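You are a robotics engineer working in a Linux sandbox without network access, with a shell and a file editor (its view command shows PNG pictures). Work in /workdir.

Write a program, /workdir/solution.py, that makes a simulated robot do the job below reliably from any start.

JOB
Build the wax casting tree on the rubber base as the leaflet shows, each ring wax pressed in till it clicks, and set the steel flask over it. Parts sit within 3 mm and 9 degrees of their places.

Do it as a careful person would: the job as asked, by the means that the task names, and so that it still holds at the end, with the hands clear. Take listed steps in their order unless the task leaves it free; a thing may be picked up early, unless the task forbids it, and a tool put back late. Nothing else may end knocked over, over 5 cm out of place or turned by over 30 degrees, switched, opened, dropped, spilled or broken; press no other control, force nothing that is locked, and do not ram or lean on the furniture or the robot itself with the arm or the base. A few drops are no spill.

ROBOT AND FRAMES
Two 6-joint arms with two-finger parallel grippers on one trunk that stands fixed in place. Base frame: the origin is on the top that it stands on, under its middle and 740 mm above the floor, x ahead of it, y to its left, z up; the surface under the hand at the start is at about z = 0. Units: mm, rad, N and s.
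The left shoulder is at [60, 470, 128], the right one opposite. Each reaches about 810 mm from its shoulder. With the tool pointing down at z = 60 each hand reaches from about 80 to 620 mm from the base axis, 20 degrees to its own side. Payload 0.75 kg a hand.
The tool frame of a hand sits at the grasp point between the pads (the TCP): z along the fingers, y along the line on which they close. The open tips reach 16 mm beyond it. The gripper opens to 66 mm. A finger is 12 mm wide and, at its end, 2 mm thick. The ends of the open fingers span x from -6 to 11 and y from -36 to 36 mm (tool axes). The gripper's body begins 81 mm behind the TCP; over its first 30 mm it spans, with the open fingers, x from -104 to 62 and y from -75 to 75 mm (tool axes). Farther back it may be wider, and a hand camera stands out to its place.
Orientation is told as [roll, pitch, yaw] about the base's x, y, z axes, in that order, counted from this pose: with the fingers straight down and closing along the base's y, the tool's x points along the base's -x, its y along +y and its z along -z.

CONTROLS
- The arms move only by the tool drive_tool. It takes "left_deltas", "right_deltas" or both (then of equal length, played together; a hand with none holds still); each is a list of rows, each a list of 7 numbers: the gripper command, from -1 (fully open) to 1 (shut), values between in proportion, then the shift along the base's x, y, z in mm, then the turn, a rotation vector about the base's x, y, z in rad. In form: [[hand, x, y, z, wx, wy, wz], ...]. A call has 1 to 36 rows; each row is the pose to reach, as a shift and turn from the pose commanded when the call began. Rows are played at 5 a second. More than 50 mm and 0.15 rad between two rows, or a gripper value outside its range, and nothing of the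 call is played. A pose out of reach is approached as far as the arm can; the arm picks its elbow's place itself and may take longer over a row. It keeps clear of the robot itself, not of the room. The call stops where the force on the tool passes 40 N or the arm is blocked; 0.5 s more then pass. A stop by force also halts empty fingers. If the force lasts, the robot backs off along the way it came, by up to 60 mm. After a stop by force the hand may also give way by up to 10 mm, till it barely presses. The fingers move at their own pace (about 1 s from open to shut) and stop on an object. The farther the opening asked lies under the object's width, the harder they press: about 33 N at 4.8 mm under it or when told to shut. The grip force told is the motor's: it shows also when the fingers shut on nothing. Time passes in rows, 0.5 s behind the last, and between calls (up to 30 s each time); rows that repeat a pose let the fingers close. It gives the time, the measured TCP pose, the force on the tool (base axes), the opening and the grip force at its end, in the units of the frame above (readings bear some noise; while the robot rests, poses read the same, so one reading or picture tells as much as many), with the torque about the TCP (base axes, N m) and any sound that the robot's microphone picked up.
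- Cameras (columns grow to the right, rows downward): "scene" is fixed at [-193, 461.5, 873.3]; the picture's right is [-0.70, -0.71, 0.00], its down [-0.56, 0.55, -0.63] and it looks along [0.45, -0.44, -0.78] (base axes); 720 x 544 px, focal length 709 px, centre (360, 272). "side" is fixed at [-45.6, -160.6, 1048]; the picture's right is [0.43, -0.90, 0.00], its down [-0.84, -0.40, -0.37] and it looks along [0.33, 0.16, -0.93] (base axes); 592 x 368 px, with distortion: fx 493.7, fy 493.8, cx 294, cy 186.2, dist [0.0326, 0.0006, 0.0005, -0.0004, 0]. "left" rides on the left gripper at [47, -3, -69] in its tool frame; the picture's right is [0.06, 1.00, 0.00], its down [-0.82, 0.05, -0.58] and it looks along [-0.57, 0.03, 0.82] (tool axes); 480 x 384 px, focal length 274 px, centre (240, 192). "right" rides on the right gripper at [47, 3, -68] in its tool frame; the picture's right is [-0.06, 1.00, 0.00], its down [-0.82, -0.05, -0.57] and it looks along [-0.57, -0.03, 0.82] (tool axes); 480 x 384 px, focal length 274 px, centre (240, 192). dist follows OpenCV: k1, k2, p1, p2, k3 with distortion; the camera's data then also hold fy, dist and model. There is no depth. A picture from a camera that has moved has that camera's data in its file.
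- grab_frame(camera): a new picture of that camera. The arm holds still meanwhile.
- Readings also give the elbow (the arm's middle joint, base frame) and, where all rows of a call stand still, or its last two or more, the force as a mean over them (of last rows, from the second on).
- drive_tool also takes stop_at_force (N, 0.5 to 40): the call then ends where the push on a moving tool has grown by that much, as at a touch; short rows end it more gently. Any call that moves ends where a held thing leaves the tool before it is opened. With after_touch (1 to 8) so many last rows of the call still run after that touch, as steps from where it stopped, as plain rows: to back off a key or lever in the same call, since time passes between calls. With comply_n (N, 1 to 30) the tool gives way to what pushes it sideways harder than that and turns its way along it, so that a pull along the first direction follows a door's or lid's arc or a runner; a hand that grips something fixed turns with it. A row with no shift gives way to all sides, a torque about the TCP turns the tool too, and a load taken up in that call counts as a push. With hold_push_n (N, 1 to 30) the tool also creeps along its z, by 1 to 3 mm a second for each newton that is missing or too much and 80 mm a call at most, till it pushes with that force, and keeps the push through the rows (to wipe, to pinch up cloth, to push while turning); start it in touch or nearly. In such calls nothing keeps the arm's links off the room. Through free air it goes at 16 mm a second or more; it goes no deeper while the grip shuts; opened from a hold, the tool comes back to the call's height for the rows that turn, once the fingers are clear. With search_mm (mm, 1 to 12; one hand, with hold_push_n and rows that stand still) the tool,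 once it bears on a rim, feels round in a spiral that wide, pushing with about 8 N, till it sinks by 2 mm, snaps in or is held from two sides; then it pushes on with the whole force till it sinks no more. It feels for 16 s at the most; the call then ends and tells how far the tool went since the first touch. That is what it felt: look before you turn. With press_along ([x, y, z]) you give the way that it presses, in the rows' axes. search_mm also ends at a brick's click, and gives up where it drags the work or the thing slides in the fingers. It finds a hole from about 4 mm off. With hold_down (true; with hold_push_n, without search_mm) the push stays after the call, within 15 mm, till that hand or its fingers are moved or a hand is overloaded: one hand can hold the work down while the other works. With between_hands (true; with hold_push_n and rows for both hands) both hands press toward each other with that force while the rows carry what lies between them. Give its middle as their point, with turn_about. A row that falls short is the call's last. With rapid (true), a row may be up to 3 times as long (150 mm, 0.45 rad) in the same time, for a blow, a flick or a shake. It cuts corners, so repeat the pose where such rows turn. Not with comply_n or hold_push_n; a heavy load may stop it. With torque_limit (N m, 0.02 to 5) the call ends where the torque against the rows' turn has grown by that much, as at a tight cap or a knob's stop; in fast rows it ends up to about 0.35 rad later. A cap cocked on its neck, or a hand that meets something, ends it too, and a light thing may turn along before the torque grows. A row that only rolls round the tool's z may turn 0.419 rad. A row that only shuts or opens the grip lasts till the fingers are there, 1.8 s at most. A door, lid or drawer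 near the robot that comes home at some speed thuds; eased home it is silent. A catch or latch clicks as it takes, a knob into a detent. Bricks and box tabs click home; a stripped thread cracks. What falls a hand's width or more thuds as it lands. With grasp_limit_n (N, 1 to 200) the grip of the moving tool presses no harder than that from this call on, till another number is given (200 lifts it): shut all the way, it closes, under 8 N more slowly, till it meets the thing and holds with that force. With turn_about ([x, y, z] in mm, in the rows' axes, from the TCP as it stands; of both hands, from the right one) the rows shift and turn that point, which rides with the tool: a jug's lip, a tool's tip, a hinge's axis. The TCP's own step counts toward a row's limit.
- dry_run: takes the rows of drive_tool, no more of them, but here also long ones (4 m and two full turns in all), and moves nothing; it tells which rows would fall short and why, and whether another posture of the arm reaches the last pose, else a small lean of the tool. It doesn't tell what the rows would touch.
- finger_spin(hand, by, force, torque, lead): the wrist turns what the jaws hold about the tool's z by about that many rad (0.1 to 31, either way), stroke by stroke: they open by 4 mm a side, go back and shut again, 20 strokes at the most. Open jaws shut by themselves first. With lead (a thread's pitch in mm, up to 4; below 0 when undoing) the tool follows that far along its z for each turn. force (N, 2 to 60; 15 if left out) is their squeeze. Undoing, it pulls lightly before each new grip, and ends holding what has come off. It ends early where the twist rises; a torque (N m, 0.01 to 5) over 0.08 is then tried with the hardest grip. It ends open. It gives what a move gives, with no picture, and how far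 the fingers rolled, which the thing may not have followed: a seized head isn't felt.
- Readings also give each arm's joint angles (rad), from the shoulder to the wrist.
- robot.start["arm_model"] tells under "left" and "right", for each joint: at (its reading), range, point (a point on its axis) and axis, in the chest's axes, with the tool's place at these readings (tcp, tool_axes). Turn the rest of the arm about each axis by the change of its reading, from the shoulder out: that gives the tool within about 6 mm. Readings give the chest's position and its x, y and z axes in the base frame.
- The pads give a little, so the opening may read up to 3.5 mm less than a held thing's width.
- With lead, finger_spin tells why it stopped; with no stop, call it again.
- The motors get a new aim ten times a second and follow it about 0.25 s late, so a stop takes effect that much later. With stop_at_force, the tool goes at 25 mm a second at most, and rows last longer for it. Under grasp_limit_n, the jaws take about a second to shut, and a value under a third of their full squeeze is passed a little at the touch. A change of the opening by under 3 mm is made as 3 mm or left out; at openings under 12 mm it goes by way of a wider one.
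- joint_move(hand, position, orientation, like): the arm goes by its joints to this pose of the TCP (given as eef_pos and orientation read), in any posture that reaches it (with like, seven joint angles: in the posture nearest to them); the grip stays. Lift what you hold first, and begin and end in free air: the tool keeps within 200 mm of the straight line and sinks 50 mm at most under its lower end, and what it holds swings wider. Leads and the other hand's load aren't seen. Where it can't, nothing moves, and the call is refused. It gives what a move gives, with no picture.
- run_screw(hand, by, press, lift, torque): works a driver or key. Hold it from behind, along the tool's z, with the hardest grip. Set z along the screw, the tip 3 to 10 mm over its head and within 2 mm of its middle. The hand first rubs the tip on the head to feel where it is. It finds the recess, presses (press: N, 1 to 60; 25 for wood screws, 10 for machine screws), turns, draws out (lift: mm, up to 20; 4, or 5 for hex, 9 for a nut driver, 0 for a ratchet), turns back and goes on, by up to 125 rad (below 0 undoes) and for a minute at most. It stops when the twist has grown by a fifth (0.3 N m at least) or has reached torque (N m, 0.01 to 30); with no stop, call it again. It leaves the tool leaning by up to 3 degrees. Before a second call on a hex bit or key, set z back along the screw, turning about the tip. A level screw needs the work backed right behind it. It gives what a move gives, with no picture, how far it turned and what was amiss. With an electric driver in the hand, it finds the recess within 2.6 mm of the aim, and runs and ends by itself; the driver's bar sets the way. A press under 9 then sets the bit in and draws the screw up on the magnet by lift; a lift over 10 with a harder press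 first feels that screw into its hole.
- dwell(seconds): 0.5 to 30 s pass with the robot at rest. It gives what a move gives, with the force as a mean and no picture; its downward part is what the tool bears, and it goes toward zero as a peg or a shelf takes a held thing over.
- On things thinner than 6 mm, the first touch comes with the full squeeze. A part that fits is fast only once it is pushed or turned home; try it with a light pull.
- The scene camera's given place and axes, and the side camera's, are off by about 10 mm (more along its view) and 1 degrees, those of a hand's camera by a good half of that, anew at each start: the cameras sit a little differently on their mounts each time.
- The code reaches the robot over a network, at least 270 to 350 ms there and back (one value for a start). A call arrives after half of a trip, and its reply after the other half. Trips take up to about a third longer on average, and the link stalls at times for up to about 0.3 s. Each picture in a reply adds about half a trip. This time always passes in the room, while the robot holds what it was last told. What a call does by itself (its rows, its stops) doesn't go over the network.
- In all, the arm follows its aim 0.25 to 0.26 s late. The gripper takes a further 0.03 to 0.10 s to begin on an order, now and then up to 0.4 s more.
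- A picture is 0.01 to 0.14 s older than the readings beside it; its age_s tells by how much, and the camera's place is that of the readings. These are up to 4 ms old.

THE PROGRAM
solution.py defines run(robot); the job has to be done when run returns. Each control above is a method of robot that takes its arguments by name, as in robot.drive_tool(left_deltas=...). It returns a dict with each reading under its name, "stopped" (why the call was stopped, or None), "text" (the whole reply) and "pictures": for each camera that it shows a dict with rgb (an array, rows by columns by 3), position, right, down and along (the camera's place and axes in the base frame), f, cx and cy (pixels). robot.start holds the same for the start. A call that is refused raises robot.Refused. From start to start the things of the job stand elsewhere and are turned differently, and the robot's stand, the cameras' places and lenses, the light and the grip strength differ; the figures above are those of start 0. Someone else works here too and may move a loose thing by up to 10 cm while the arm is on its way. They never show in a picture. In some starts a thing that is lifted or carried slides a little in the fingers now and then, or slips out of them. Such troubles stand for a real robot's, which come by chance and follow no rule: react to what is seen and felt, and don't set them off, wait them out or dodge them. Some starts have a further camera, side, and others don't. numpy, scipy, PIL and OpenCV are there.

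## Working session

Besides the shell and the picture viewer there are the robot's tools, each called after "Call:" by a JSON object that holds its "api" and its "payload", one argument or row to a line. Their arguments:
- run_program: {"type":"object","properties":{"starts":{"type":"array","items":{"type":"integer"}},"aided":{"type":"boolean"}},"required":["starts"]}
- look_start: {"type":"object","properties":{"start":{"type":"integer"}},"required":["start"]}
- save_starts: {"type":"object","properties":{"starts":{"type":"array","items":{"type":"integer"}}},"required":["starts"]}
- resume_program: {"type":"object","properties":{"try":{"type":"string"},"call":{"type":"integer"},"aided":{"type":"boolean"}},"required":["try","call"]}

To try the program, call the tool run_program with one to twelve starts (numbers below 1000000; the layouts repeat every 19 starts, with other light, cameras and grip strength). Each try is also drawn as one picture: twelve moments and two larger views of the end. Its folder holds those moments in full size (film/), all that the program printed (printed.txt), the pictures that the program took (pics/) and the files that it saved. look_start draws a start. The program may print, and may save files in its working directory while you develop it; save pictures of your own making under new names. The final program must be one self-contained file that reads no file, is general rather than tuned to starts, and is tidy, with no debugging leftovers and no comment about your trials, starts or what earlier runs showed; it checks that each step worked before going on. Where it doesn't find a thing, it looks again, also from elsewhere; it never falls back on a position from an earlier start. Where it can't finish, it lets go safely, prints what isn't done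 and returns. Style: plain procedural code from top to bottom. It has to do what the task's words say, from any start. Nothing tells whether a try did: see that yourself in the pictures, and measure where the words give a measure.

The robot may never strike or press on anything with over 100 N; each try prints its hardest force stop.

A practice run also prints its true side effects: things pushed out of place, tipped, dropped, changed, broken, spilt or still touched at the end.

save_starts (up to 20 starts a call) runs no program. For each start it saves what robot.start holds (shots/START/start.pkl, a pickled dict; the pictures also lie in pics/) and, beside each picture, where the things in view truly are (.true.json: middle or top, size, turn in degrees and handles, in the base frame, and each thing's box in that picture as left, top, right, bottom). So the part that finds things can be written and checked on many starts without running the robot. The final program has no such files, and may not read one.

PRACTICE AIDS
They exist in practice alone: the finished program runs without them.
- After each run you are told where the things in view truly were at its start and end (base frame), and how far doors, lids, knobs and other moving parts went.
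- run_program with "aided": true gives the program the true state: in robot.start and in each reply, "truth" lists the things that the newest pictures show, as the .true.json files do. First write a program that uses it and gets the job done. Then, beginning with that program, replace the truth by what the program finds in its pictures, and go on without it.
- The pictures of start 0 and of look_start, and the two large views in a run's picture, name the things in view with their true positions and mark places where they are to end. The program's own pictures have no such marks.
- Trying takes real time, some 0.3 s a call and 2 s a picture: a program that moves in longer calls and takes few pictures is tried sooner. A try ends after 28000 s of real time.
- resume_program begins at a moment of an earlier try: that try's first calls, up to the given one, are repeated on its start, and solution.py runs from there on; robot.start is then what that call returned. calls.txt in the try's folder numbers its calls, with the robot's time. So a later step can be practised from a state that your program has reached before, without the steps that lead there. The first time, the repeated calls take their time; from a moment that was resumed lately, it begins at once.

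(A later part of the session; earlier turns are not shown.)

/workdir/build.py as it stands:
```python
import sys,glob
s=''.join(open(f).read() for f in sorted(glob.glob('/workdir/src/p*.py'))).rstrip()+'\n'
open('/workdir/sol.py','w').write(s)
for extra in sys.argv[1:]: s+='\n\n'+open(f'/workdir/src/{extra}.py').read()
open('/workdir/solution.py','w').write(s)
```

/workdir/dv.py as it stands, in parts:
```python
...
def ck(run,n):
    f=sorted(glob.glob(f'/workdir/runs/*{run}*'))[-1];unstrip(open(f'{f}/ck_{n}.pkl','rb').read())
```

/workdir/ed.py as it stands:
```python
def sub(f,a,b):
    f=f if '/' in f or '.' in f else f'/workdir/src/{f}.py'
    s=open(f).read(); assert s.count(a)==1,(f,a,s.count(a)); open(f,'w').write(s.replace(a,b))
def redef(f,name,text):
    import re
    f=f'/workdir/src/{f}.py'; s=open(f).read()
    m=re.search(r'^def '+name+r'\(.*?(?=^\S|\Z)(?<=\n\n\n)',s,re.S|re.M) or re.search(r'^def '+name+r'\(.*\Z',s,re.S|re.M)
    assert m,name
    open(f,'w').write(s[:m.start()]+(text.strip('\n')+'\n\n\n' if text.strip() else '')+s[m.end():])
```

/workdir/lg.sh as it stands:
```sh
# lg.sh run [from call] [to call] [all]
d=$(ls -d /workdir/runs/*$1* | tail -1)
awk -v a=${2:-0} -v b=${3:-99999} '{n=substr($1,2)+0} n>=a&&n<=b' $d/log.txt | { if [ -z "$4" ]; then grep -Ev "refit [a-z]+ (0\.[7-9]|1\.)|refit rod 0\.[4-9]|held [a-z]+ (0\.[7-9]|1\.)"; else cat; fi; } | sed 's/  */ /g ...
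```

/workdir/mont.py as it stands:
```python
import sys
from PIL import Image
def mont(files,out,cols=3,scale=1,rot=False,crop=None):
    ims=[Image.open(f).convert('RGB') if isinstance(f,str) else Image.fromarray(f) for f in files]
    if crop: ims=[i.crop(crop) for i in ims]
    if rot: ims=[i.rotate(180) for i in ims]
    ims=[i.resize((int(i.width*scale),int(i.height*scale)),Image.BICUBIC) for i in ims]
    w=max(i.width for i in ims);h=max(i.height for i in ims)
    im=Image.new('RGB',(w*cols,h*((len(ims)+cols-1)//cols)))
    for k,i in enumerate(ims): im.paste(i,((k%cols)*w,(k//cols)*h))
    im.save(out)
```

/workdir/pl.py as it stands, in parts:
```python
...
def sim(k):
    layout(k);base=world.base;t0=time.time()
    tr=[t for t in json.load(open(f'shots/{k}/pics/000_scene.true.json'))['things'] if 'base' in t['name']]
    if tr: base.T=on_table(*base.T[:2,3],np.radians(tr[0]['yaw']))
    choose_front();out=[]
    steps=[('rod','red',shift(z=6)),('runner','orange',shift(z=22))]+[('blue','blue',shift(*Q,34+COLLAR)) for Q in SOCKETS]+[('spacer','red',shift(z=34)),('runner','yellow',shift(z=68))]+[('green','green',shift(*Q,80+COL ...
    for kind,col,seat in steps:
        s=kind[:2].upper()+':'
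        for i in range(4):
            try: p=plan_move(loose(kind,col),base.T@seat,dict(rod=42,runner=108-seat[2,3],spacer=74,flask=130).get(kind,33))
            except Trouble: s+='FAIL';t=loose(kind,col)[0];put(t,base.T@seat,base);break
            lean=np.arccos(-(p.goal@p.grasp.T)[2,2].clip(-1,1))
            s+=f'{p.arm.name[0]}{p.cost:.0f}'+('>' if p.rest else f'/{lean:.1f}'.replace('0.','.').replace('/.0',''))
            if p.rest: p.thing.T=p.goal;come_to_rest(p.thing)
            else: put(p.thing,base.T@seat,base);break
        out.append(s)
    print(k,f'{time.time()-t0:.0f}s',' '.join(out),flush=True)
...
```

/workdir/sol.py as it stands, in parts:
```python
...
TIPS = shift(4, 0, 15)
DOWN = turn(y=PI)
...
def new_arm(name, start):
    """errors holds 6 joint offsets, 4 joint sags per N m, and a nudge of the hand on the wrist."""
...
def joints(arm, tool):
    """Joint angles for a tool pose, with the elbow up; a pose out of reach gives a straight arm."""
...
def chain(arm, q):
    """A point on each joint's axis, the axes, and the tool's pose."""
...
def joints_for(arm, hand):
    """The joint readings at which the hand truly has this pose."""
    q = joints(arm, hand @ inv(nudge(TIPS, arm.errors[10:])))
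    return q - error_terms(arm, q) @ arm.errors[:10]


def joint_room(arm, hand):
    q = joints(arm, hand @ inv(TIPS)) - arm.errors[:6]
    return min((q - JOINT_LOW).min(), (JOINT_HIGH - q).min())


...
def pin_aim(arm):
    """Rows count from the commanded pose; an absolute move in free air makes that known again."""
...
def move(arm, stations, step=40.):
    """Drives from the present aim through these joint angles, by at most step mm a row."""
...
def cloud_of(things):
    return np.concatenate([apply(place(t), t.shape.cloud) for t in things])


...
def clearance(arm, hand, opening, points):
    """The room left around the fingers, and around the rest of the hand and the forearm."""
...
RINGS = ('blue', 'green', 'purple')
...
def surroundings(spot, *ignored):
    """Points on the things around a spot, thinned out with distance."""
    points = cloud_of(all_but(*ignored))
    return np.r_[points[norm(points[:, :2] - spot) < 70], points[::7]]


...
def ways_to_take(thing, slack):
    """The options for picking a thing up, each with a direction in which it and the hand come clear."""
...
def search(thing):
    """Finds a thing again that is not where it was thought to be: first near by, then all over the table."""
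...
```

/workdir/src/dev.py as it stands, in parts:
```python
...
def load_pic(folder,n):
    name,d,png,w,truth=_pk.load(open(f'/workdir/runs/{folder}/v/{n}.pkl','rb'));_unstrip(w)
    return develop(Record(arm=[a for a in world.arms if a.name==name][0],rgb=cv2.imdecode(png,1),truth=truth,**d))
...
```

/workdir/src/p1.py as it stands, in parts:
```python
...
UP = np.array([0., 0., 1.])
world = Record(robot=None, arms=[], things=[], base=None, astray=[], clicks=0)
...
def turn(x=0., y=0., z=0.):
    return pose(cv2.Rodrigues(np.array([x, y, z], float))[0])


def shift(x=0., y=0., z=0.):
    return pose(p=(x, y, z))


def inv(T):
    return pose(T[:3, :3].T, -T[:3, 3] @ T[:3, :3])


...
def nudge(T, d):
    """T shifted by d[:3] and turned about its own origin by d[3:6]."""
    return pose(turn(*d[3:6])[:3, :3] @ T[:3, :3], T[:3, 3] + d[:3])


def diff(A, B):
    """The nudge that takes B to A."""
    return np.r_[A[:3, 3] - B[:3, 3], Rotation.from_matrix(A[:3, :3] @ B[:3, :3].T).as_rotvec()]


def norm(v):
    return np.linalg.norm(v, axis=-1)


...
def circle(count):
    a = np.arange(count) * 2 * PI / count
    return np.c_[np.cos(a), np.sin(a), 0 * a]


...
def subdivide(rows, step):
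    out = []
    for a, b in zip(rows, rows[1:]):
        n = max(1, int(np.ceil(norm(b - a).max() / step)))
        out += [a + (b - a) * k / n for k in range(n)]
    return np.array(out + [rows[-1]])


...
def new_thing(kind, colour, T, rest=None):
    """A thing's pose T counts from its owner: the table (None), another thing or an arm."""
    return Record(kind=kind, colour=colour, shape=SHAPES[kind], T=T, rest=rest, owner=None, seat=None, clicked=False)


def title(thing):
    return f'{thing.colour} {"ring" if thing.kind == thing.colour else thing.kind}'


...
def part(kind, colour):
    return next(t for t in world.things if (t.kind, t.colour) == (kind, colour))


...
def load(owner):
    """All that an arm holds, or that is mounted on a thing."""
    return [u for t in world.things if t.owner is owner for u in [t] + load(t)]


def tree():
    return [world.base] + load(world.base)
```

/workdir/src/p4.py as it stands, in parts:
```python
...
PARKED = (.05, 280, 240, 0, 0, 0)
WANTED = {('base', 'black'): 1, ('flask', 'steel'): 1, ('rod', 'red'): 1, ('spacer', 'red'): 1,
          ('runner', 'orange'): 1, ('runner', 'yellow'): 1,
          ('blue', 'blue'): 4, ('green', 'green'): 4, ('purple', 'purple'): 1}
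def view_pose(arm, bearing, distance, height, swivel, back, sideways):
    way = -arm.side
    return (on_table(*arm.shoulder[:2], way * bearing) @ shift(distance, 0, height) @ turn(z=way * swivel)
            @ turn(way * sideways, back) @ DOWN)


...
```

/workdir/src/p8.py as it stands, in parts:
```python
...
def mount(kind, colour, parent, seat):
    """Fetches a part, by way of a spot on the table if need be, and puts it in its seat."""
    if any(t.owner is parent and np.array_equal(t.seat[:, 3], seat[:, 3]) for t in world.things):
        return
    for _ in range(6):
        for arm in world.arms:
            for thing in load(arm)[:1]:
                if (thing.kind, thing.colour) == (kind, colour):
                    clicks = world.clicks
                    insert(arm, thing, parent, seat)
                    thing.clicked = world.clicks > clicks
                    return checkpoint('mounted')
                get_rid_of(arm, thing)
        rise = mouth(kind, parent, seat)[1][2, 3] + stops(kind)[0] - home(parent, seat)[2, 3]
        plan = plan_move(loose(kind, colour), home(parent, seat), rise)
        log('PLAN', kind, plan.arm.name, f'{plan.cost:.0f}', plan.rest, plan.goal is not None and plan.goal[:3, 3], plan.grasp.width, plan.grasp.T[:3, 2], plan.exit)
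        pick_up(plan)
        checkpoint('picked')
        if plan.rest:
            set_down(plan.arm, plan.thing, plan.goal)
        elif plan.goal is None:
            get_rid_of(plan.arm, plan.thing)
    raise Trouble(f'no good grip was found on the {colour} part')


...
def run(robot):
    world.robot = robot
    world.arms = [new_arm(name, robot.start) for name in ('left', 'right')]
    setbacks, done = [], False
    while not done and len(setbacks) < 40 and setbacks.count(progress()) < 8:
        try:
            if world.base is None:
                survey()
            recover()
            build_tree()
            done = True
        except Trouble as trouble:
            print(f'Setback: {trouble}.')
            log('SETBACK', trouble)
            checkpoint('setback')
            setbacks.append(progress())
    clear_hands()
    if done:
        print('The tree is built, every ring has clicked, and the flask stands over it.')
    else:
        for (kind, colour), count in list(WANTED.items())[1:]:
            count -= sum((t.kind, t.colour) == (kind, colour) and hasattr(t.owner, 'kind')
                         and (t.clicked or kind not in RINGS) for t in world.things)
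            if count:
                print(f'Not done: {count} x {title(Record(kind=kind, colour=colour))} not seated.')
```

Call:
{"api": "run_program", "payload": {
  "starts": [1,2,3,4],
  "aided": true
}}

```text
start 1: the program ran to its end; ended at 1487 s after 776 calls; force stops 2, the hardest at 44 N; side effects: none; picture: runs/037_start1/film.png
truly, at the start (base frame, mm): rubber sprue base middle [285.0, 15.0, 11.0], turned -95.0 degrees; red sprue rod middle [360.0, 120.0, 42.0], turned -90.0 degrees; orange wax runner middle [260.0, 408.0, 6.0], turned 14.0 degrees; red wax spacer middle [183.0, 42.0, 17.0], turned -92.0 degrees; yellow wax runner middle [598.0, 228.0, 6.0], turned 128.0 degrees; steel casting flask middle [117.0, -216.0, 60.0], turned 131.0 degrees; blue ring wax middle [270.0, 310.0, 25.0], turned 0.0 degrees; blue ring wax middle [270.0, 270.0, 25.0], turned 0.0 degrees; blue ring wax middle [270.0, 230.0, 25.0], turned 0.0 degrees; blue ring wax middle [270.0, 190.0, 25.0], turned 0.0 degrees; green ring wax middle [406.0, 12.0, 4.0], turned 106.0 degrees; green ring wax middle [230.0, -401.0, 4.0], turned -96.0 degrees; green ring wax middle [408.0, -117.0, 4.0], turned 166.0 degrees; green ring wax middle [365.0, -229.0, 4.0], turned 179.0 degrees; purple ring wax middle [255.0, 106.0, 5.0], turned 88.0 degrees; casting leaflet middle [564.0, -54.0, 133.0], turned -86.0 degrees
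truly, at the end (base frame, mm): rubber sprue base middle [286.0, 12.0, 11.0], turned -95.0 degrees; red sprue rod middle [287.0, 12.0, 44.0], turned 175.0 degrees; orange wax runner middle [286.0, 12.0, 28.0], turned -95.0 degrees; red wax spacer middle [286.0, 12.0, 51.0], turned -77.0 degrees; yellow wax runner middle [286.0, 12.0, 74.0], turned 85.0 degrees; steel casting flask middle [117.0, -216.0, 60.0], turned 131.0 degrees; blue ring wax middle [259.0, 14.0, 43.0], turned 82.0 degrees; blue ring wax middle [289.0, 39.0, 43.0], turned 86.0 degrees; blue ring wax middle [284.0, -15.0, 43.0], turned -94.0 degrees; blue ring wax middle [314.0, 10.0, 43.0], turned -93.0 degrees; green ring wax middle [314.0, 9.0, 89.0], turned 83.0 degrees; green ring wax middle [289.0, 39.0, 89.0], turned 84.0 degrees; green ring wax middle [284.0, -16.0, 89.0], turned 84.0 degrees; green ring wax middle [259.0, 14.0, 89.0], turned -94.0 degrees; purple ring wax middle [287.0, 12.0, 93.0], turned -96.0 degrees
Setback: the green ring does not show where it was.
Setback: the fingers did not close on the purple ring.
Setback: the left arm was stopped: stopped in row 4 (left hand): the force on the tool passed its limit at 42 N (the readings are from after the stop); the commanded pose is now the measured one.
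Setback: the left arm was stopped: stopped in row 4 (left hand): the force on the tool passed its limit at 44 N (the readings are from after the stop); the commanded pose is now the measured one.
Setback: the fingers did not close on the purple ring.
Setback: the red rod does not show where it was.
The tree is built, every ring has clicked, and the flask stands over it.

start 2: the program ran to its end; ended at 985 s after 537 calls; force stops 0; side effects: none; picture: runs/037_start2/film.png
truly, at the start (base frame, mm): rubber sprue base middle [139.0, 230.0, 11.0], turned -101.0 degrees; red sprue rod middle [360.0, 120.0, 42.0], turned -90.0 degrees; orange wax runner middle [340.0, 267.0, 6.0], turned 170.0 degrees; red wax spacer middle [250.0, -32.0, 17.0], turned 50.0 degrees; yellow wax runner middle [206.0, 422.0, 6.0], turned -91.0 degrees; steel casting flask middle [336.0, -221.0, 60.0], turned 132.0 degrees; blue ring wax middle [270.0, 310.0, 25.0], turned 0.0 degrees; blue ring wax middle [270.0, 270.0, 25.0], turned 0.0 degrees; blue ring wax middle [270.0, 230.0, 25.0], turned 0.0 degrees; blue ring wax middle [270.0, 190.0, 25.0], turned 0.0 degrees; green ring wax middle [387.0, -6.0, 4.0], turned 82.0 degrees; green ring wax middle [97.0, -303.0, 4.0], turned -49.0 degrees; green ring wax middle [471.0, -28.0, 4.0], turned -91.0 degrees; green ring wax middle [310.0, -57.0, 4.0], turned 121.0 degrees; purple ring wax middle [426.0, -95.0, 5.0], turned 55.0 degrees
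truly, at the end (base frame, mm): rubber sprue base middle [140.0, 230.0, 11.0], turned -100.0 degrees; red sprue rod middle [141.0, 229.0, 44.0], turned -100.0 degrees; orange wax runner middle [141.0, 229.0, 28.0], turned 80.0 degrees; red wax spacer middle [141.0, 229.0, 51.0], turned -110.0 degrees; yellow wax runner middle [206.0, 422.0, 6.0], turned -91.0 degrees; steel casting flask middle [336.0, -221.0, 60.0], turned 132.0 degrees; blue ring wax middle [114.0, 234.0, 43.0], turned 78.0 degrees; blue ring wax middle [145.0, 257.0, 43.0], turned 81.0 degrees; blue ring wax middle [136.0, 202.0, 43.0], turned -98.0 degrees; blue ring wax middle [168.0, 225.0, 43.0], turned -102.0 degrees; green ring wax middle [387.0, -6.0, 4.0], turned 82.0 degrees; green ring wax middle [97.0, -303.0, 4.0], turned -49.0 degrees; green ring wax middle [471.0, -28.0, 4.0], turned -91.0 degrees; green ring wax middle [310.0, -57.0, 4.0], turned 121.0 degrees; purple ring wax middle [426.0, -95.0, 5.0], turned 55.0 degrees
Setback: the orange runner does not show where it was.
Setback: the fingers did not close on the yellow runner.
Setback: the fingers did not close on the yellow runner.
Setback: the fingers did not close on the yellow runner.
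Setback: the fingers did not close on the yellow runner.
Setback: the yellow runner does not show where it was.
Setback: the fingers did not close on the yellow runner.
Setback: the fingers did not close on the yellow runner.
Setback: the fingers did not close on the yellow runner.
Not done: 1 x steel flask not seated.
Not done: 1 x yellow runner not seated.
Not done: 4 x green ring not seated.
Not done: 1 x purple ring not seated.

start 3: the program ran to its end; ended at 1395 s after 719 calls; force stops 0; side effects: none; picture: runs/037_start3/film.png
truly, at the start (base frame, mm): rubber sprue base middle [146.0, -80.0, 11.0], turned -63.0 degrees; red sprue rod middle [260.0, 120.0, 42.0], turned -90.0 degrees; orange wax runner middle [342.0, 50.0, 6.0], turned -161.0 degrees; red wax spacer middle [323.0, -212.0, 17.0], turned -67.0 degrees; yellow wax runner middle [422.0, 361.0, 6.0], turned -139.0 degrees; steel casting flask middle [300.0, -59.0, 60.0], turned -95.0 degrees; blue ring wax middle [170.0, 310.0, 25.0], turned 0.0 degrees; blue ring wax middle [170.0, 270.0, 25.0], turned 0.0 degrees; blue ring wax middle [170.0, 230.0, 25.0], turned 0.0 degrees; blue ring wax middle [170.0, 190.0, 25.0], turned 0.0 degrees; green ring wax middle [241.0, -253.0, 4.0], turned -43.0 degrees; green ring wax middle [-16.0, -95.0, 4.0], turned -108.0 degrees; green ring wax middle [279.0, -200.0, 4.0], turned -153.0 degrees; green ring wax middle [-38.0, -303.0, 4.0], turned 38.0 degrees; purple ring wax middle [141.0, 62.0, 5.0], turned 35.0 degrees; casting leaflet middle [507.0, -49.0, 133.0], turned -93.0 degrees
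truly, at the end (base frame, mm): rubber sprue base middle [147.0, -80.0, 11.0], turned -63.0 degrees; red sprue rod middle [147.0, -80.0, 44.0], turned 116.0 degrees; orange wax runner middle [147.0, -80.0, 28.0], turned -154.0 degrees; red wax spacer middle [146.0, -80.0, 51.0], turned 23.0 degrees; yellow wax runner middle [147.0, -80.0, 74.0], turned -66.0 degrees; steel casting flask middle [300.0, -59.0, 60.0], turned -95.0 degrees; blue ring wax middle [159.0, -104.0, 43.0], turned 25.0 degrees; blue ring wax middle [122.0, -92.0, 43.0], turned 26.0 degrees; blue ring wax middle [171.0, -68.0, 43.0], turned 26.0 degrees; blue ring wax middle [135.0, -55.0, 43.0], turned 27.0 degrees; green ring wax middle [172.0, -68.0, 89.0], turned -154.0 degrees; green ring wax middle [158.0, -105.0, 89.0], turned -154.0 degrees; green ring wax middle [136.0, -55.0, 89.0], turned -156.0 degrees; green ring wax middle [122.0, -91.0, 89.0], turned -153.0 degrees; purple ring wax middle [147.0, -80.0, 93.0], turned 25.0 degrees
Setback: the red spacer does not show where it was.
Setback: the right arm was stopped: stopped in row 23 (right hand): the arm was blocked (upper arm on something outside); the commanded pose is now the measured one.
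Setback: the right arm was stopped: stopped in row 6 (right hand): the arm was blocked (upper arm on something outside); the commanded pose is now the measured one.
Setback: the right arm was stopped: stopped in row 23 (right hand): the arm was blocked (upper arm on something outside); the commanded pose is now the measured one.
The tree is built, every ring has clicked, and the flask stands over it.

start 4: the program ran to its end; ended at 1341 s after 738 calls; force stops 0; side effects: none; picture: runs/037_start4/film.png
truly, at the start (base frame, mm): rubber sprue base middle [305.0, 3.0, 11.0], turned 104.0 degrees; red sprue rod middle [360.0, 120.0, 42.0], turned -90.0 degrees; orange wax runner middle [360.0, 272.0, 6.0], turned -79.0 degrees; red wax spacer middle [230.0, -137.0, 17.0], turned -157.0 degrees; yellow wax runner middle [196.0, 182.0, 6.0], turned -18.0 degrees; steel casting flask middle [337.0, -243.0, 60.0], turned -87.0 degrees; blue ring wax middle [270.0, 310.0, 25.0], turned 0.0 degrees; blue ring wax middle [270.0, 270.0, 25.0], turned 0.0 degrees; blue ring wax middle [270.0, 230.0, 25.0], turned 0.0 degrees; blue ring wax middle [270.0, 190.0, 25.0], turned 0.0 degrees; green ring wax middle [414.0, -19.0, 4.0], turned 144.0 degrees; green ring wax middle [136.0, 22.0, 4.0], turned 150.0 degrees; green ring wax middle [161.0, -168.0, 4.0], turned -169.0 degrees; green ring wax middle [341.0, -378.0, 4.0], turned -9.0 degrees; purple ring wax middle [422.0, -185.0, 5.0], turned 5.0 degrees; casting leaflet middle [584.0, 66.0, 133.0], turned -88.0 degrees
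truly, at the end (base frame, mm): rubber sprue base middle [305.0, 4.0, 11.0], turned 104.0 degrees; red sprue rod middle [305.0, 4.0, 44.0], turned 107.0 degrees; orange wax runner middle [305.0, 4.0, 28.0], turned -164.0 degrees; red wax spacer middle [305.0, 4.0, 51.0], turned 61.0 degrees; yellow wax runner middle [305.0, 4.0, 74.0], turned -163.0 degrees; steel casting flask middle [337.0, -243.0, 60.0], turned -87.0 degrees; blue ring wax middle [279.0, -4.0, 43.0], turned 103.0 degrees; blue ring wax middle [297.0, 30.0, 43.0], turned -76.0 degrees; blue ring wax middle [313.0, -22.0, 43.0], turned -75.0 degrees; blue ring wax middle [332.0, 12.0, 43.0], turned -70.0 degrees; green ring wax middle [279.0, -4.0, 89.0], turned 107.0 degrees; green ring wax middle [297.0, 30.0, 89.0], turned 109.0 degrees; green ring wax middle [313.0, -22.0, 89.0], turned 111.0 degrees; green ring wax middle [332.0, 12.0, 89.0], turned 111.0 degrees; purple ring wax middle [305.0, 4.0, 93.0], turned -73.0 degrees
Setback: the black base does not show where it was.
Setback: the red rod does not show where it was.
The tree is built, every ring has clicked, and the flask stands over it.
```

```bash
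cd /workdir; cat > /tmp/e.py <<'E'
from ed import *
sub('p8',"if any(t.owner is parent and np.array_equal(t.seat[:, 3], seat[:, 3]) for t in world.things):","if any(t.kind == kind and np.array_equal(t.seat[:, 3], seat[:, 3]) for t in load(parent)):")
s=open('src/p8.py').read()
a=s.index("    if done:\n")
s=s[:a]+'''    seated = [(t.kind, t.colour) for t in (tree() if world.base else []) if t.clicked or t.kind not in RINGS]
    undone = [f'{count - seated.count(key)} {title(new_thing(*key, None))}'
              for key, count in WANTED.items() if seated.count(key) < count]
    print(f'Not done; still to be seated: {", ".join(undone)}.' if undone else 'The tree stands in its flask.')
'''
s=s.replace("setbacks, done = [], False","setbacks = []").replace("while not done and len","while len").replace("done = True","break")
open('src/p8.py','w').write(s)
E
./py /tmp/e.py; for k in 1 2 3 4; do grep CHECKP runs/037_start$k/log.txt | tail -1; done; ./lg.sh 037_start2 | grep -E "SETB|gripped|PLAN|FOUND|make_out" | tail -32
```

```text
#729 CHECKPOINT mounted real 1368s sim 1381s
#534 CHECKPOINT setback real 831s sim 980s
#676 CHECKPOINT mounted real 1291s sim 1308s
#692 CHECKPOINT mounted real 1304s sim 1239s
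#188 PLAN blue left 7 None [112.2 236.53 47.92] 21.3 [0. 0. -1.] [0. 0. 1.]
#197 gripped blue 20.7 7.6 [-0.65 0.69 -0.75 -0.06 -0.15 0.21]
#223 gripped blue 5.2 7.3 [0.19 0.64 -1.2 0.07 -0.06 -0.12]
#247 gripped blue 6.3 21.3 [0.32 1.17 0.05 -0.31 -0.18 0.28]
#282 gripped blue 19.2 9.1 [1.01 2.35 -2.24 -0.37 0.13 -0.13]
#304 PLAN spacer left 6 None [140.27 231.78 34.11] 17.8 [-0. 0. -1.] [0. 0. 1.]
#317 gripped spacer 17.8 8.9 [-0.29 1.19 -0.32 0.08 0.18 0.3 ]
#335 PLAN runner left 9 None [140.04 231.54 67.97] 23.4 [0. -0. -1.] [0. 0. 1.]
#349 gripped runner 0.0 25.7 [-8.85 4.11 28.3 -0.51 -0.98 0.2 ]
#349 SETBACK the fingers did not close on the yellow runner
#351 PLAN runner left 9 None [140.04 231.54 67.97] 23.4 [0. -0. -1.] [0. 0. 1.]
#366 gripped runner 0.0 25.9 [-46.34 23.96 75.7 -3.61 -6.8 0.19]
#366 SETBACK the fingers did not close on the yellow runner
#368 PLAN runner left 9 None [140.04 231.54 67.97] 23.4 [0. -0. -1.] [0. 0. 1.]
#392 gripped runner 0.0 26.6 [-41.09 32.08 195.62 -5.68 -6.55 -2.46]
#392 SETBACK the fingers did not close on the yellow runner
#393 PLAN runner left 9 None [140.04 231.54 67.97] 23.4 [0. -0. -1.] [0. 0. 1.]
#415 gripped runner 0.0 25.8 [-59.13 71.16 156.77 -16.74 -18.74 -8.05]
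#415 SETBACK the fingers did not close on the yellow runner
#416 PLAN runner left 9 None [140.04 231.54 67.97] 23.4 [0. -0. -1.] [0. 0. 1.]
#419 SETBACK the yellow runner does not show where it was
#440 make_out runner [208.62 417.12 69.71] 0.42 [0.4 0.38 0.35 0.35 0.33 0.32 0.32 0.27] [213.52 421.81 59.66] [-0.25 0.66 0.71]
#460 FOUND runner upright [205.2 422.72 0. ]
#460 PLAN runner left 9 None [140.04 231.54 67.97] 23.4 [0. -0. -1.] [0. 0. 1.]
#484 gripped runner 0.0 26.0 [-105.76 11.21 169.52 -20.38 -37.55 1.53]
#484 SETBACK the fingers did not close on the yellow runner
#485 PLAN runner left 9 None [140.04 231.54 67.97] 23.4 [0. -0. -1.] [0. 0. 1.]
#509 gripped runner 0.0 25.1 [-6.98 -36.49 228.55 -12.68 -28.52 -1.03]
#509 SETBACK the fingers did not close on the yellow runner
#510 PLAN runner left 9 None [140.04 231.54 67.97] 23.4 [0. -0. -1.] [0. 0. 1.]
#534 gripped runner 0.0 26.1 [92.06 -86.25 163.41 -5.45 -4.19 2.29]
#534 SETBACK the fingers did not close on the yellow runner
```

```bash
cd /workdir && awk '{n=substr($1,2)+0} n>=336&&n<=343' runs/037_start2/replies.txt | cut -c1-420; echo; cat runs/037*/replies.txt | grep -o "{'[a-z_ ]*': [^}]*}$" | grep -v "^{'heard" | sed 's/[0-9.]\+/N/g' | cut -c1-260 | sort | uniq -c | sort -rn | head -12
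```

```text
#336 t626.0 drive {'left_deltas': 2} [142.3, 227.6, 118.0] F[-1.8, 2.8, -1.1] o35.5 g0.1 
#337 t628.7 drive {'left_deltas': 9} [209.9, 416.1, 64.2] F[1.2, 0.2, 3.6] o35.5 g0.0 
#339 t631.4 drive {'left_deltas': 7} [210.4, 418.5, 40.3] F[0.4, -1.0, 4.8] o35.5 g0.1 
#340 t632.8 drive {'left_deltas': 3} [209.8, 418.4, 40.9] F[5.9, -3.9, -1.8] o35.5 g0.1 
#342 t634.7 drive {'left_deltas': 6} [209.8, 418.9, 35.6] F[0.4, -0.2, 5.4] o35.5 g0.1 {'left hand out of reach, approached as far as the arm can': "row 3 (row 3: the arm would meet the robot's body; short by 3.0 mm and 0.0 rad)"}
#343 t636.3 drive {'left_deltas': 5} [208.2, 418.1, 38.2] F[-0.1, -0.9, 4.7] o35.5 g0.1 {'left hand out of reach, approached as far as the arm can': "row 4 (row 4: the arm would meet the robot's body; short by 5.0 mm and 0.0 rad)"}

      3 {'stopped': 'stopped in row N (right hand): the arm was blocked (upper arm on something outside); the commanded pose is now the measured one', 'head pan, tilt': [-N, N], 'hardest press of base, trunk or arm so far': 'N N', 'stopped in row N (right hand)': 'the
      2 {'stopped': 'stopped in row N (left hand): the force on the tool passed its limit at N N (the readings are from after the stop); the commanded pose is now the measured one', 'stopped in row N (left hand)': 'the force on the tool passed its limit at N N (the re
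```

```bash
cd /workdir && awk '{n=substr($1,2)+0} n>=344&&n<=350' runs/037_start2/replies.txt | cut -c1-330; grep -h "out of reach" runs/037_start[134]/replies.txt | cut -c1-300 | head; grep -h "blocked" runs/037_start3/replies.txt | cut -c1-330;  cat > /tmp/a.py <<'E'
from dv import *
ck('037_start2',349);a=world.arms[0];t=part('runner','yellow')
print(t.T[:3,3],a.errors[:6])
for w in ways_to_take(t,0)[:14]:
    h=t.T@w.grasp.T;print(w.arm.name,round(w.cost,1),'x',h[:3,0],'z',h[:3,2],joints_for(w.arm,h),np.round(clearance(w.arm,h,w.opening,surroundings(t.T[:2,3],t))))
pic=load_pic('037_start2',344);print(joints(pic.arm,pic.read),pic.read)
E
./py /tmp/a.py
```

```text
#344 t638.0 drive {'left_deltas': 5} [205.3, 419.7, 41.2] F[-0.6, -1.5, 1.3] o35.5 g0.1 {'left hand out of reach, approached as far as the arm can': "row 4 (row 4: the arm would meet the robot's body; short by 6.0 mm and 0.0 rad)"}
#346 t640.1 drive {'left_deltas': 6} [202.8, 420.3, 44.2] F[1.2, 1.7, 3.7] o35.5 g0.1 {'left hand out of reach, approached as far as the arm can': "row 4 (row 4: the arm would meet the robot's body; short by 4.0 mm and 0.0 rad)"}
#347 t642.0 drive {'left_deltas': 7} [200.7, 421.3, 46.9] F[0.2, -0.9, 4.7] o35.5 g0.1 {'left hand out of reach, approached as far as the arm can': "row 6 (row 6: the arm would meet the robot's body; short by 6.0 mm and 0.0 rad)"}
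#348 t643.1 drive {'left_deltas': 7} [199.9, 421.6, 46.8] F[4.7, -2.7, -2.4] o35.5 g0.1 {'left hand out of reach, approached as far as the arm can': "row 1 (row 1: the arm would meet the robot's body; short by 24.0 mm and 0.017 rad)"}
#349 t644.9 drive {'left_deltas': 2, 'grasp_limit_n': 200} [199.6, 421.9, 47.0] F[5.5, -1.7, -1.7] o0.0 g25.7 
#350 t647.3 drive {'left_deltas': 2} [199.5, 421.8, 46.9] F[1.8, 0.1, -0.5] o11.8 g0.2 
#462 t910.4 drive {'right_deltas': 28} [-43.2, -271.0, 145.2] F[1.1, -2.7, -0.7] o34.0 g0.2 {'stopped': 'stopped in row 23 (right hand): the arm was blocked (upper arm on something outside); the commanded pose is now the measured one', 'head pan, tilt': [-0.007, 1.103], 'hardest press of base, trunk or arm so far': '35 N', 'stop
#463 t912.3 drive {'right_deltas': 8} [-44.7, -267.8, 159.3] F[-2.3, 8.5, 1.0] o34.0 g0.1 {'stopped': 'stopped in row 6 (right hand): the arm was blocked (upper arm on something outside); the commanded pose is now the measured one', 'head pan, tilt': [-0.007, 1.103], 'hardest press of base, trunk or arm so far': '48 N', 'stopped
#622 t1204.8 drive {'right_deltas': 36} [27.2, -269.2, 353.6] F[0.5, -1.7, -5.5] o20.7 g12.7 {'stopped': 'stopped in row 23 (right hand): the arm was blocked (upper arm on something outside); the commanded pose is now the measured one', 'head pan, tilt': [-0.007, 1.103], 'hardest press of base, trunk or arm so far': '48 N', 'sto
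[205.19 423.75   0.45] [-0.    0.    0.    0.02 -0.   -0.01]
left 3.4 x [-0.67  0.7   0.25] z [-0.17  0.18 -0.97] [-0.44 -0.18  2.59  0.09  0.98  0.29] [31. 42.]
left 3.8 x [-0.69  0.72  0.  ] z [-0.  0. -1.] [-0.32 -0.38  2.73 -0.01  0.8   0.48] [28. 23.]
left 4.3 x [-0.61  0.63  0.48] z [-0.33  0.35 -0.88] [-0.51  0.02  2.45  0.14  1.16  0.2 ] [32. 39.]
left 4.3 x [-0.7  -0.67  0.25] z [-0.18 -0.17 -0.97] [-0.04 -0.25  2.65 -0.24  0.93 -0.65] [24. 27.]
left 4.4 x [-0.63 -0.61  0.48] z [-0.35 -0.33 -0.88] [ 0.12 -0.06  2.55 -0.35  1.09 -0.42] [26. 46.]
left 5.3 x [ 0.7   0.67 -0.25] z [-0.18 -0.17 -0.97] [-0.07 -0.27  2.66 -0.24  0.93  2.46] [24. 21.]
left 6.2 x [ 0.63  0.61 -0.48] z [-0.35 -0.33 -0.88] [ 0.1  -0.09  2.56 -0.35  1.1   2.7 ] [26. 41.]
left 8.1 x [ 0.67 -0.7  -0.25] z [-0.17  0.18 -0.97] [-0.43 -0.22  2.61  0.09  0.99 -2.83] [31. 15.]
left 16.2 x [-0.86  0.52  0.  ] z [-0.  0. -1.] [-0.27 -0.29  2.65 -0.01  0.78  0.27] [60. 54.]
left 16.2 x [-1.    0.02  0.  ] z [-0.  0. -1.] [-0.26 -0.29  2.65 -0.01  0.78 -0.24] [61. 54.]
left 16.3 x [-0.88 -0.48  0.  ] z [-0.  0. -1.] [-0.25 -0.29  2.65 -0.01  0.78 -0.75] [55. 48.]
left 16.8 x [ 0.88  0.48 -0.  ] z [-0.  0. -1.] [-0.28 -0.31  2.67 -0.01  0.79  2.36] [54. 32.]
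left 16.8 x [-0.97  0.02  0.25] z [-0.25  0.01 -0.97] [-0.21 -0.09  2.49 -0.07  0.99 -0.15] [63. 54.]
left 16.8 x [-0.83  0.5   0.25] z [-0.21  0.13 -0.97] [-0.33 -0.09  2.49  0.05  0.99  0.17] [58. 54.]Traceback (most recent call last):
  File "/tmp/a.py", line 6, in <module>
    pic=load_pic('037_start2',344);print(joints(pic.arm,pic.read),pic.read)
  File "<string>", line 1943, in load_pic
FileNotFoundError: [Errno 2] No such file or directory: '/workdir/runs/037_start2/v/344.pkl'
```

View /workdir/runs/037_start3/film.png

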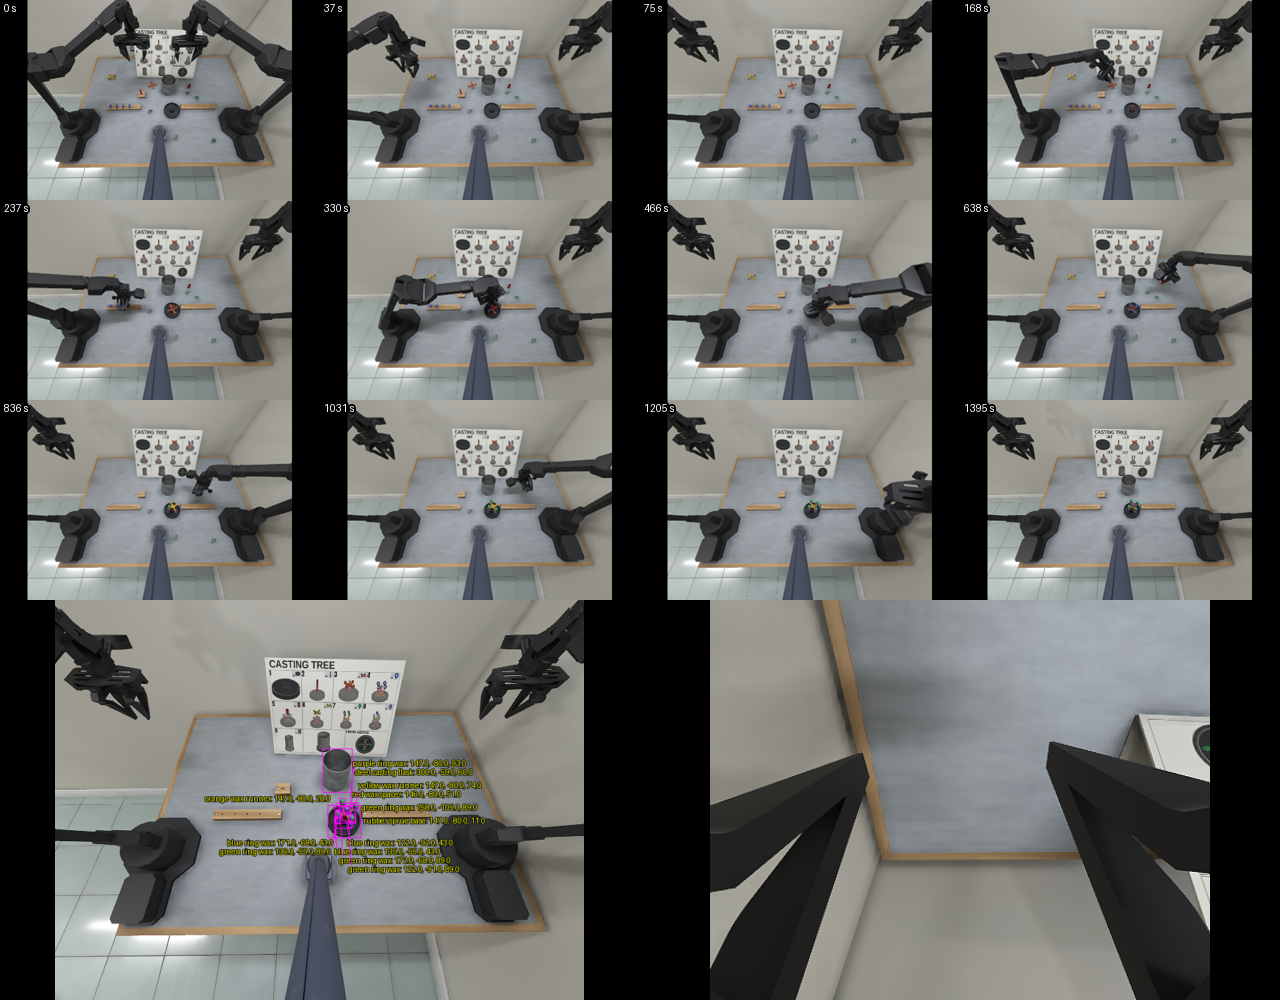

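```bash
cd /workdir && cat > /tmp/a.py <<'E'
from dv import *
for n in (462,463,622):
    ck('037_start3',n);a=world.arms[1];print(a.reply['right_elbow'],np.array(a.reply['right_joint angles']))
E
./py /tmp/a.py; cat > src/e1.py <<'E'
import re
def run(robot):
    world.robot=robot
    world.arms=[new_arm(n,robot.start) for n in('left','right')]
    for a in world.arms:
        pin_aim(a);move(a,[joints_for(a,view_pose(a,*PARKED))])
    arm=world.arms[0];out=[];rng=np.random.default_rng(0)
    def probe(A,B):
        # walks from A to B in 20 rows; notes the first row that falls short
        qa,qb=joints(arm,arm.aim),joints_for(arm,shift(z=120)@A)
        aims=[chain(arm,qa+(qb-qa)*k/8)[2] for k in range(1,9)]+[nudge(A,diff(B,A)*k/25)@inv(TIPS) for k in range(26)]
        try: r=robot.dry_run(left_deltas=[[-1,*diff(T,arm.aim).tolist()] for T in aims])
        except robot.Refused as e: return
        out.append((aims,r['text']))
    for k in range(260):
        b=rng.uniform(-2.2,.5);z=rng.choice([2,2,25,95]);yaw=rng.uniform(-2.6,2.6);tilt=rng.choice([0,0,.25,-.25,.5,-.5,.8,-.8])
        R=turn(z=b+yaw)@turn(y=tilt)@DOWN
        c=arm.shoulder*[1,1,0];d=np.array([np.cos(b),np.sin(b),0])
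        A,B=shift(*c+d*300+z*UP)@R,shift(*c+d*100+z*UP)@R
        if k>=180:
            b=rng.uniform(0,2.);d=np.array([np.cos(b),np.sin(b),0]);R=turn(z=-1.4+yaw)@turn(y=tilt)@DOWN
            A,B=shift(*d*240+z*UP)@R,shift(*d*40+z*UP)@R
        if joint_room(arm,A)>.1: probe(A,B)
    import pickle;pickle.dump(out,open('probe.pkl','wb'));print(len(out),out[0][1][:700])
E
python3 build.py e1
```

```text
[78.0, -526.0, 427.8] [ 1.88 -0.39  0.    2.25  0.2   1.32  0.13]
[78.0, -526.0, 427.8] [ 1.88 -0.39  0.    2.21  0.2   1.37  0.14]
[76.8, -526.1, 428.0] [ 1.86 -0.39  0.    1.54 -0.15  2.06 -1.21]
```

Call:
{"api": "run_program", "payload": {
  "starts": [2],
  "aided": true
}}

```text
start 2: the program ran to its end; ended at 86 s after 261 calls; force stops 0; side effects: none; picture: runs/038_start2/film.png
truly, at the start (base frame, mm): rubber sprue base middle [139.0, 230.0, 11.0], turned -101.0 degrees; red sprue rod middle [360.0, 120.0, 42.0], turned -90.0 degrees; orange wax runner middle [340.0, 267.0, 6.0], turned 170.0 degrees; red wax spacer middle [250.0, -32.0, 17.0], turned 50.0 degrees; yellow wax runner middle [206.0, 422.0, 6.0], turned -91.0 degrees; steel casting flask middle [336.0, -221.0, 60.0], turned 132.0 degrees; blue ring wax middle [270.0, 310.0, 25.0], turned 0.0 degrees; blue ring wax middle [270.0, 270.0, 25.0], turned 0.0 degrees; blue ring wax middle [270.0, 230.0, 25.0], turned 0.0 degrees; blue ring wax middle [270.0, 190.0, 25.0], turned 0.0 degrees; green ring wax middle [387.0, -6.0, 4.0], turned 82.0 degrees; green ring wax middle [97.0, -303.0, 4.0], turned -49.0 degrees; green ring wax middle [471.0, -28.0, 4.0], turned -91.0 degrees; green ring wax middle [310.0, -57.0, 4.0], turned 121.0 degrees; purple ring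 wax middle [426.0, -95.0, 5.0], turned 55.0 degrees
truly, at the end (base frame, mm): rubber sprue base middle [139.0, 230.0, 11.0], turned -101.0 degrees; red sprue rod middle [360.0, 120.0, 42.0], turned -90.0 degrees; orange wax runner middle [340.0, 267.0, 6.0], turned 170.0 degrees; red wax spacer middle [250.0, -32.0, 17.0], turned 50.0 degrees; yellow wax runner middle [206.0, 422.0, 6.0], turned -91.0 degrees; steel casting flask middle [336.0, -221.0, 60.0], turned 132.0 degrees; blue ring wax middle [270.0, 310.0, 25.0], turned 0.0 degrees; blue ring wax middle [270.0, 270.0, 25.0], turned 0.0 degrees; blue ring wax middle [270.0, 230.0, 25.0], turned 0.0 degrees; blue ring wax middle [270.0, 190.0, 25.0], turned 0.0 degrees; green ring wax middle [387.0, -6.0, 4.0], turned 82.0 degrees; green ring wax middle [97.0, -303.0, 4.0], turned -49.0 degrees; green ring wax middle [471.0, -28.0, 4.0], turned -91.0 degrees; green ring wax middle [310.0, -57.0, 4.0], turned 121.0 degrees; purple ring wax middle [426.0, -95.0, 5.0], turned 55.0 degrees
257 left hand would fall short: row 24, 25, 26, 27, 28, 29, 30, 31, 32, 33, 34 (row 24: the arm would meet the robot's body; short by 10.0 mm and 0.0 rad; no clear posture reaches the last pose from here)
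```

```bash
cd /workdir && cat > /tmp/a.py <<'E'
from dv import *
import re,json,collections
print([ [t['centre'][:2] for t in json.load(open(f'shots/{k}/pics/000_scene.true.json'))['things'] if 'rod' in t['name']] for k in range(19)])
ck('037_start2',349);arm=world.arms[0];arm.errors[:]=0
out=pickle.load(open('runs/038_start2/probe.pkl','rb'))
print(collections.Counter(re.sub(r'[\d.]+','N',m) for _,t in out for m in re.findall(r'row \d+: ([^;]*)',t)))
ped=cloud_of([t for t in world.things if t.kind=='pedestal']);post=cloud_of([t for t in world.things if t.kind=='post'])
R=[]
for aims,t in out:
    m=re.search(r'row (\d+): ([^;]*)',t);near=norm(aims[-1][:2,3])<100
    k=int(m.group(1))-2 if m else 33
    if k<8: continue
    h=aims[k]@TIPS;R.append((near,m.group(2) if m else 'ok',h))
pickle.dump(R,open('/tmp/R.pkl','wb'))
for near in (False,True):
  for why in {r[1] for r in R}:
    L=[(round(h[2,3]),round(norm(h[:2,3]-(0 if near else arm.shoulder[:2]))),*np.round(clearance(arm,h,66,post if near else ped)).astype(int).tolist(),round(float(joints(arm,h@inv(TIPS))[2]),1)) for n,w,h in R if n==near and w==why]
    print(near,why,len(L),' '.join(','.join(map(str,l)) for l in sorted(L)[::2 if 'body' in why else 6]))
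E
./py /tmp/a.py
```

```text
[[[360.0, 120.0]], [[360.0, 120.0]], [[360.0, 120.0]], [[260.0, 120.0]], [[360.0, 120.0]], [[360.0, 120.0]], [[360.0, 120.0]], [[360.0, 120.0]], [[260.0, 120.0]], [[360.0, 120.0]], [[360.0, 120.0]], [[260.0, 120.0]], [[360.0, 120.0]], [[360.0, 120.0]], [[360.0, 120.0]], [[360.0, 120.0]], [[360.0, 120.0]], [[360.0, 120.0]], [[310.0, 120.0]]]
Counter({"the arm would meet the robot's body": 199, 'joint N at its end (N is at the shoulder)': 29})
False ok 24 2,100,-2,5,2.5 95,100,-6,54,2.6 95,100,7,44,2.6 95,100,15,54,2.5
False the arm would meet the robot's body 135 2,108,0,27,2.6 2,116,0,31,2.6 2,132,-1,15,2.5 2,140,1,40,2.6 2,140,7,46,2.5 2,148,12,52,2.5 2,156,12,25,2.7 2,156,14,5,2.5 2,156,23,22,2.6 2,164,16,5,2.5 2,164,22,36,2.6 2,164,24,40,2.6 2,164,29,6,2.7 2,164,41,33,2.7 2,172,22,5,2.5 2,172,26,33,2.6 2,172,27,33,2.6 2,172,29,47,2.6 2,172,33,41,2.7 2,172,37,44,2.7 2,180,32,21,2.7 2,180,33,31,2.7 2,180,33,37,2.7 2,180,34,36,2.7 2,180,38,28,2.8 2,180,39,30,2.8 2,188,38,54,2.7 2,196,26,5,2.6 2,196,37,33,2.7 2,196,45,54,2.6 2,196,61,37,2.8 2,204,31,5,2.6 2,204,34,15,2.6 2,204,44,26,2.8 2,212,28,5,2.7 2,212,50,34,2.8 2,228,39,15,2.7 2,236,61,41,2.8 2,244,41,5,2.8 25,132,20,25,2.6 25,140,14,38,2.4 25,140,19,29,2.6 25,140,26,11,2.7 25,148,18,28,2.4 25,148,19,28,2.4 25,148,19,54,2.5 25,148,29,18,2.7 25,156,25,54,2.5 25,164,24,28,2.5 25,164,30,42,2.6 25,172,31,28,2.6 25,172,31,37,2.6 25,172,33,34,2.6 25,180,23,8,2.8 25,180,39,31,2.7 25,180,40,33,2.6 25,188,29,11,2.8 25,188,39,27,2.7 25,188,44,33,2.7 95,108,-7,54,2.6 95,108,-6,51,2.6 95,108,-6,52,2.6 95,108,5,27,2.7 95,116,11,6,2.8 95,140,2,23,2.7 95,140,14,6,2.7 95,164,2,13,2.8 95,172,18,-7,2.9
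True ok 5 95,40,1,12,2.2
True the arm would meet the robot's body 61 2,48,-1,3,2.1 2,64,6,-4,2.0 2,80,11,-9,1.7 2,88,10,31,1.3 2,96,10,-1,1.8 2,104,4,2,1.9 2,112,0,0,1.8 2,112,1,0,1.5 2,112,4,4,2.0 2,112,8,8,2.0 2,112,25,-9,1.7 2,120,6,7,2.0 2,128,61,-5,1.9 2,184,54,-33,1.6 2,208,53,-11,1.7 25,64,6,20,2.0 25,72,10,-11,1.7 25,88,12,4,1.8 25,96,2,-3,1.7 25,104,1,-3,1.9 25,104,3,-3,1.9 25,104,8,1,1.9 25,112,0,2,1.8 25,120,3,-1,2.0 25,176,58,-43,1.6 95,48,1,-44,1.3 95,64,-12,-15,1.6 95,64,-11,-27,1.6 95,72,41,-22,1.9 95,96,7,5,1.8 95,176,74,-12,1.7
```

```bash
cd /workdir && cat > /tmp/a.py <<'E'
from dv import *
ck('037_start2',349);arm=world.arms[0];arm.errors[:]=0;ev=[arm.read@TIPS]
for n in (366,484):
    pass
R=[h for n,w,h in pickle.load(open('/tmp/R.pkl','rb')) if not n and 'body' in w]
def pts(x):
    prof=subdivide(np.array([[(x[0],0)],[(x[0],x[1])],[(x[2],x[3])],[(x[4],x[5])]],float),4)[:,0]
    return np.concatenate([r*circle(160)+z*UP for r,z in prof])+arm.shoulder*[1,1,0]
def vals(x,hs=R,o=66):
    P=pts(x)+[0,0,500]; a=Record(shoulder=arm.shoulder+[0,0,500])
    return np.array([min(clearance(a,shift(z=500)@h,o,P)) for h in hs])
cost=lambda x:abs(vals(x)-8).mean()
x=np.array([115,20,80,80,65,150.]);c=cost(x)
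for st in (12,6,3):
    for _ in range(3):
        for i in range(6):
            for s in (st,-st):
                y=x.copy();y[i]+=s;d=cost(y)
                if d<c: x,c=y,d;break
print(x,c,np.percentile(vals(x),[0,5,25,50,75,90,97,100]),vals(x,ev,66),vals(x,ev,35.5))
v=vals(x);b=np.array([np.degrees(np.arctan2(*(h[:2,3]-arm.shoulder[:2])[::-1])) for h in R])
print([(a,np.median(v[abs(b-a)<8]).round().item()) for a in range(-120,30,15)])
E
./py /tmp/a.py
```

```text
[109.  26. 101.  92.  50.  87.] 4.850441630254217 [-11.    -2.94   3.88   7.24  11.2   14.38  16.29  18.86] [11.38] [13.24]
[(-120, 8.0), (-105, 6.0), (-90, 9.0), (-75, 7.0), (-60, 3.0), (-45, 5.0), (-30, 8.0), (-15, 9.0), (0, 8.0), (15, 6.0)]
```

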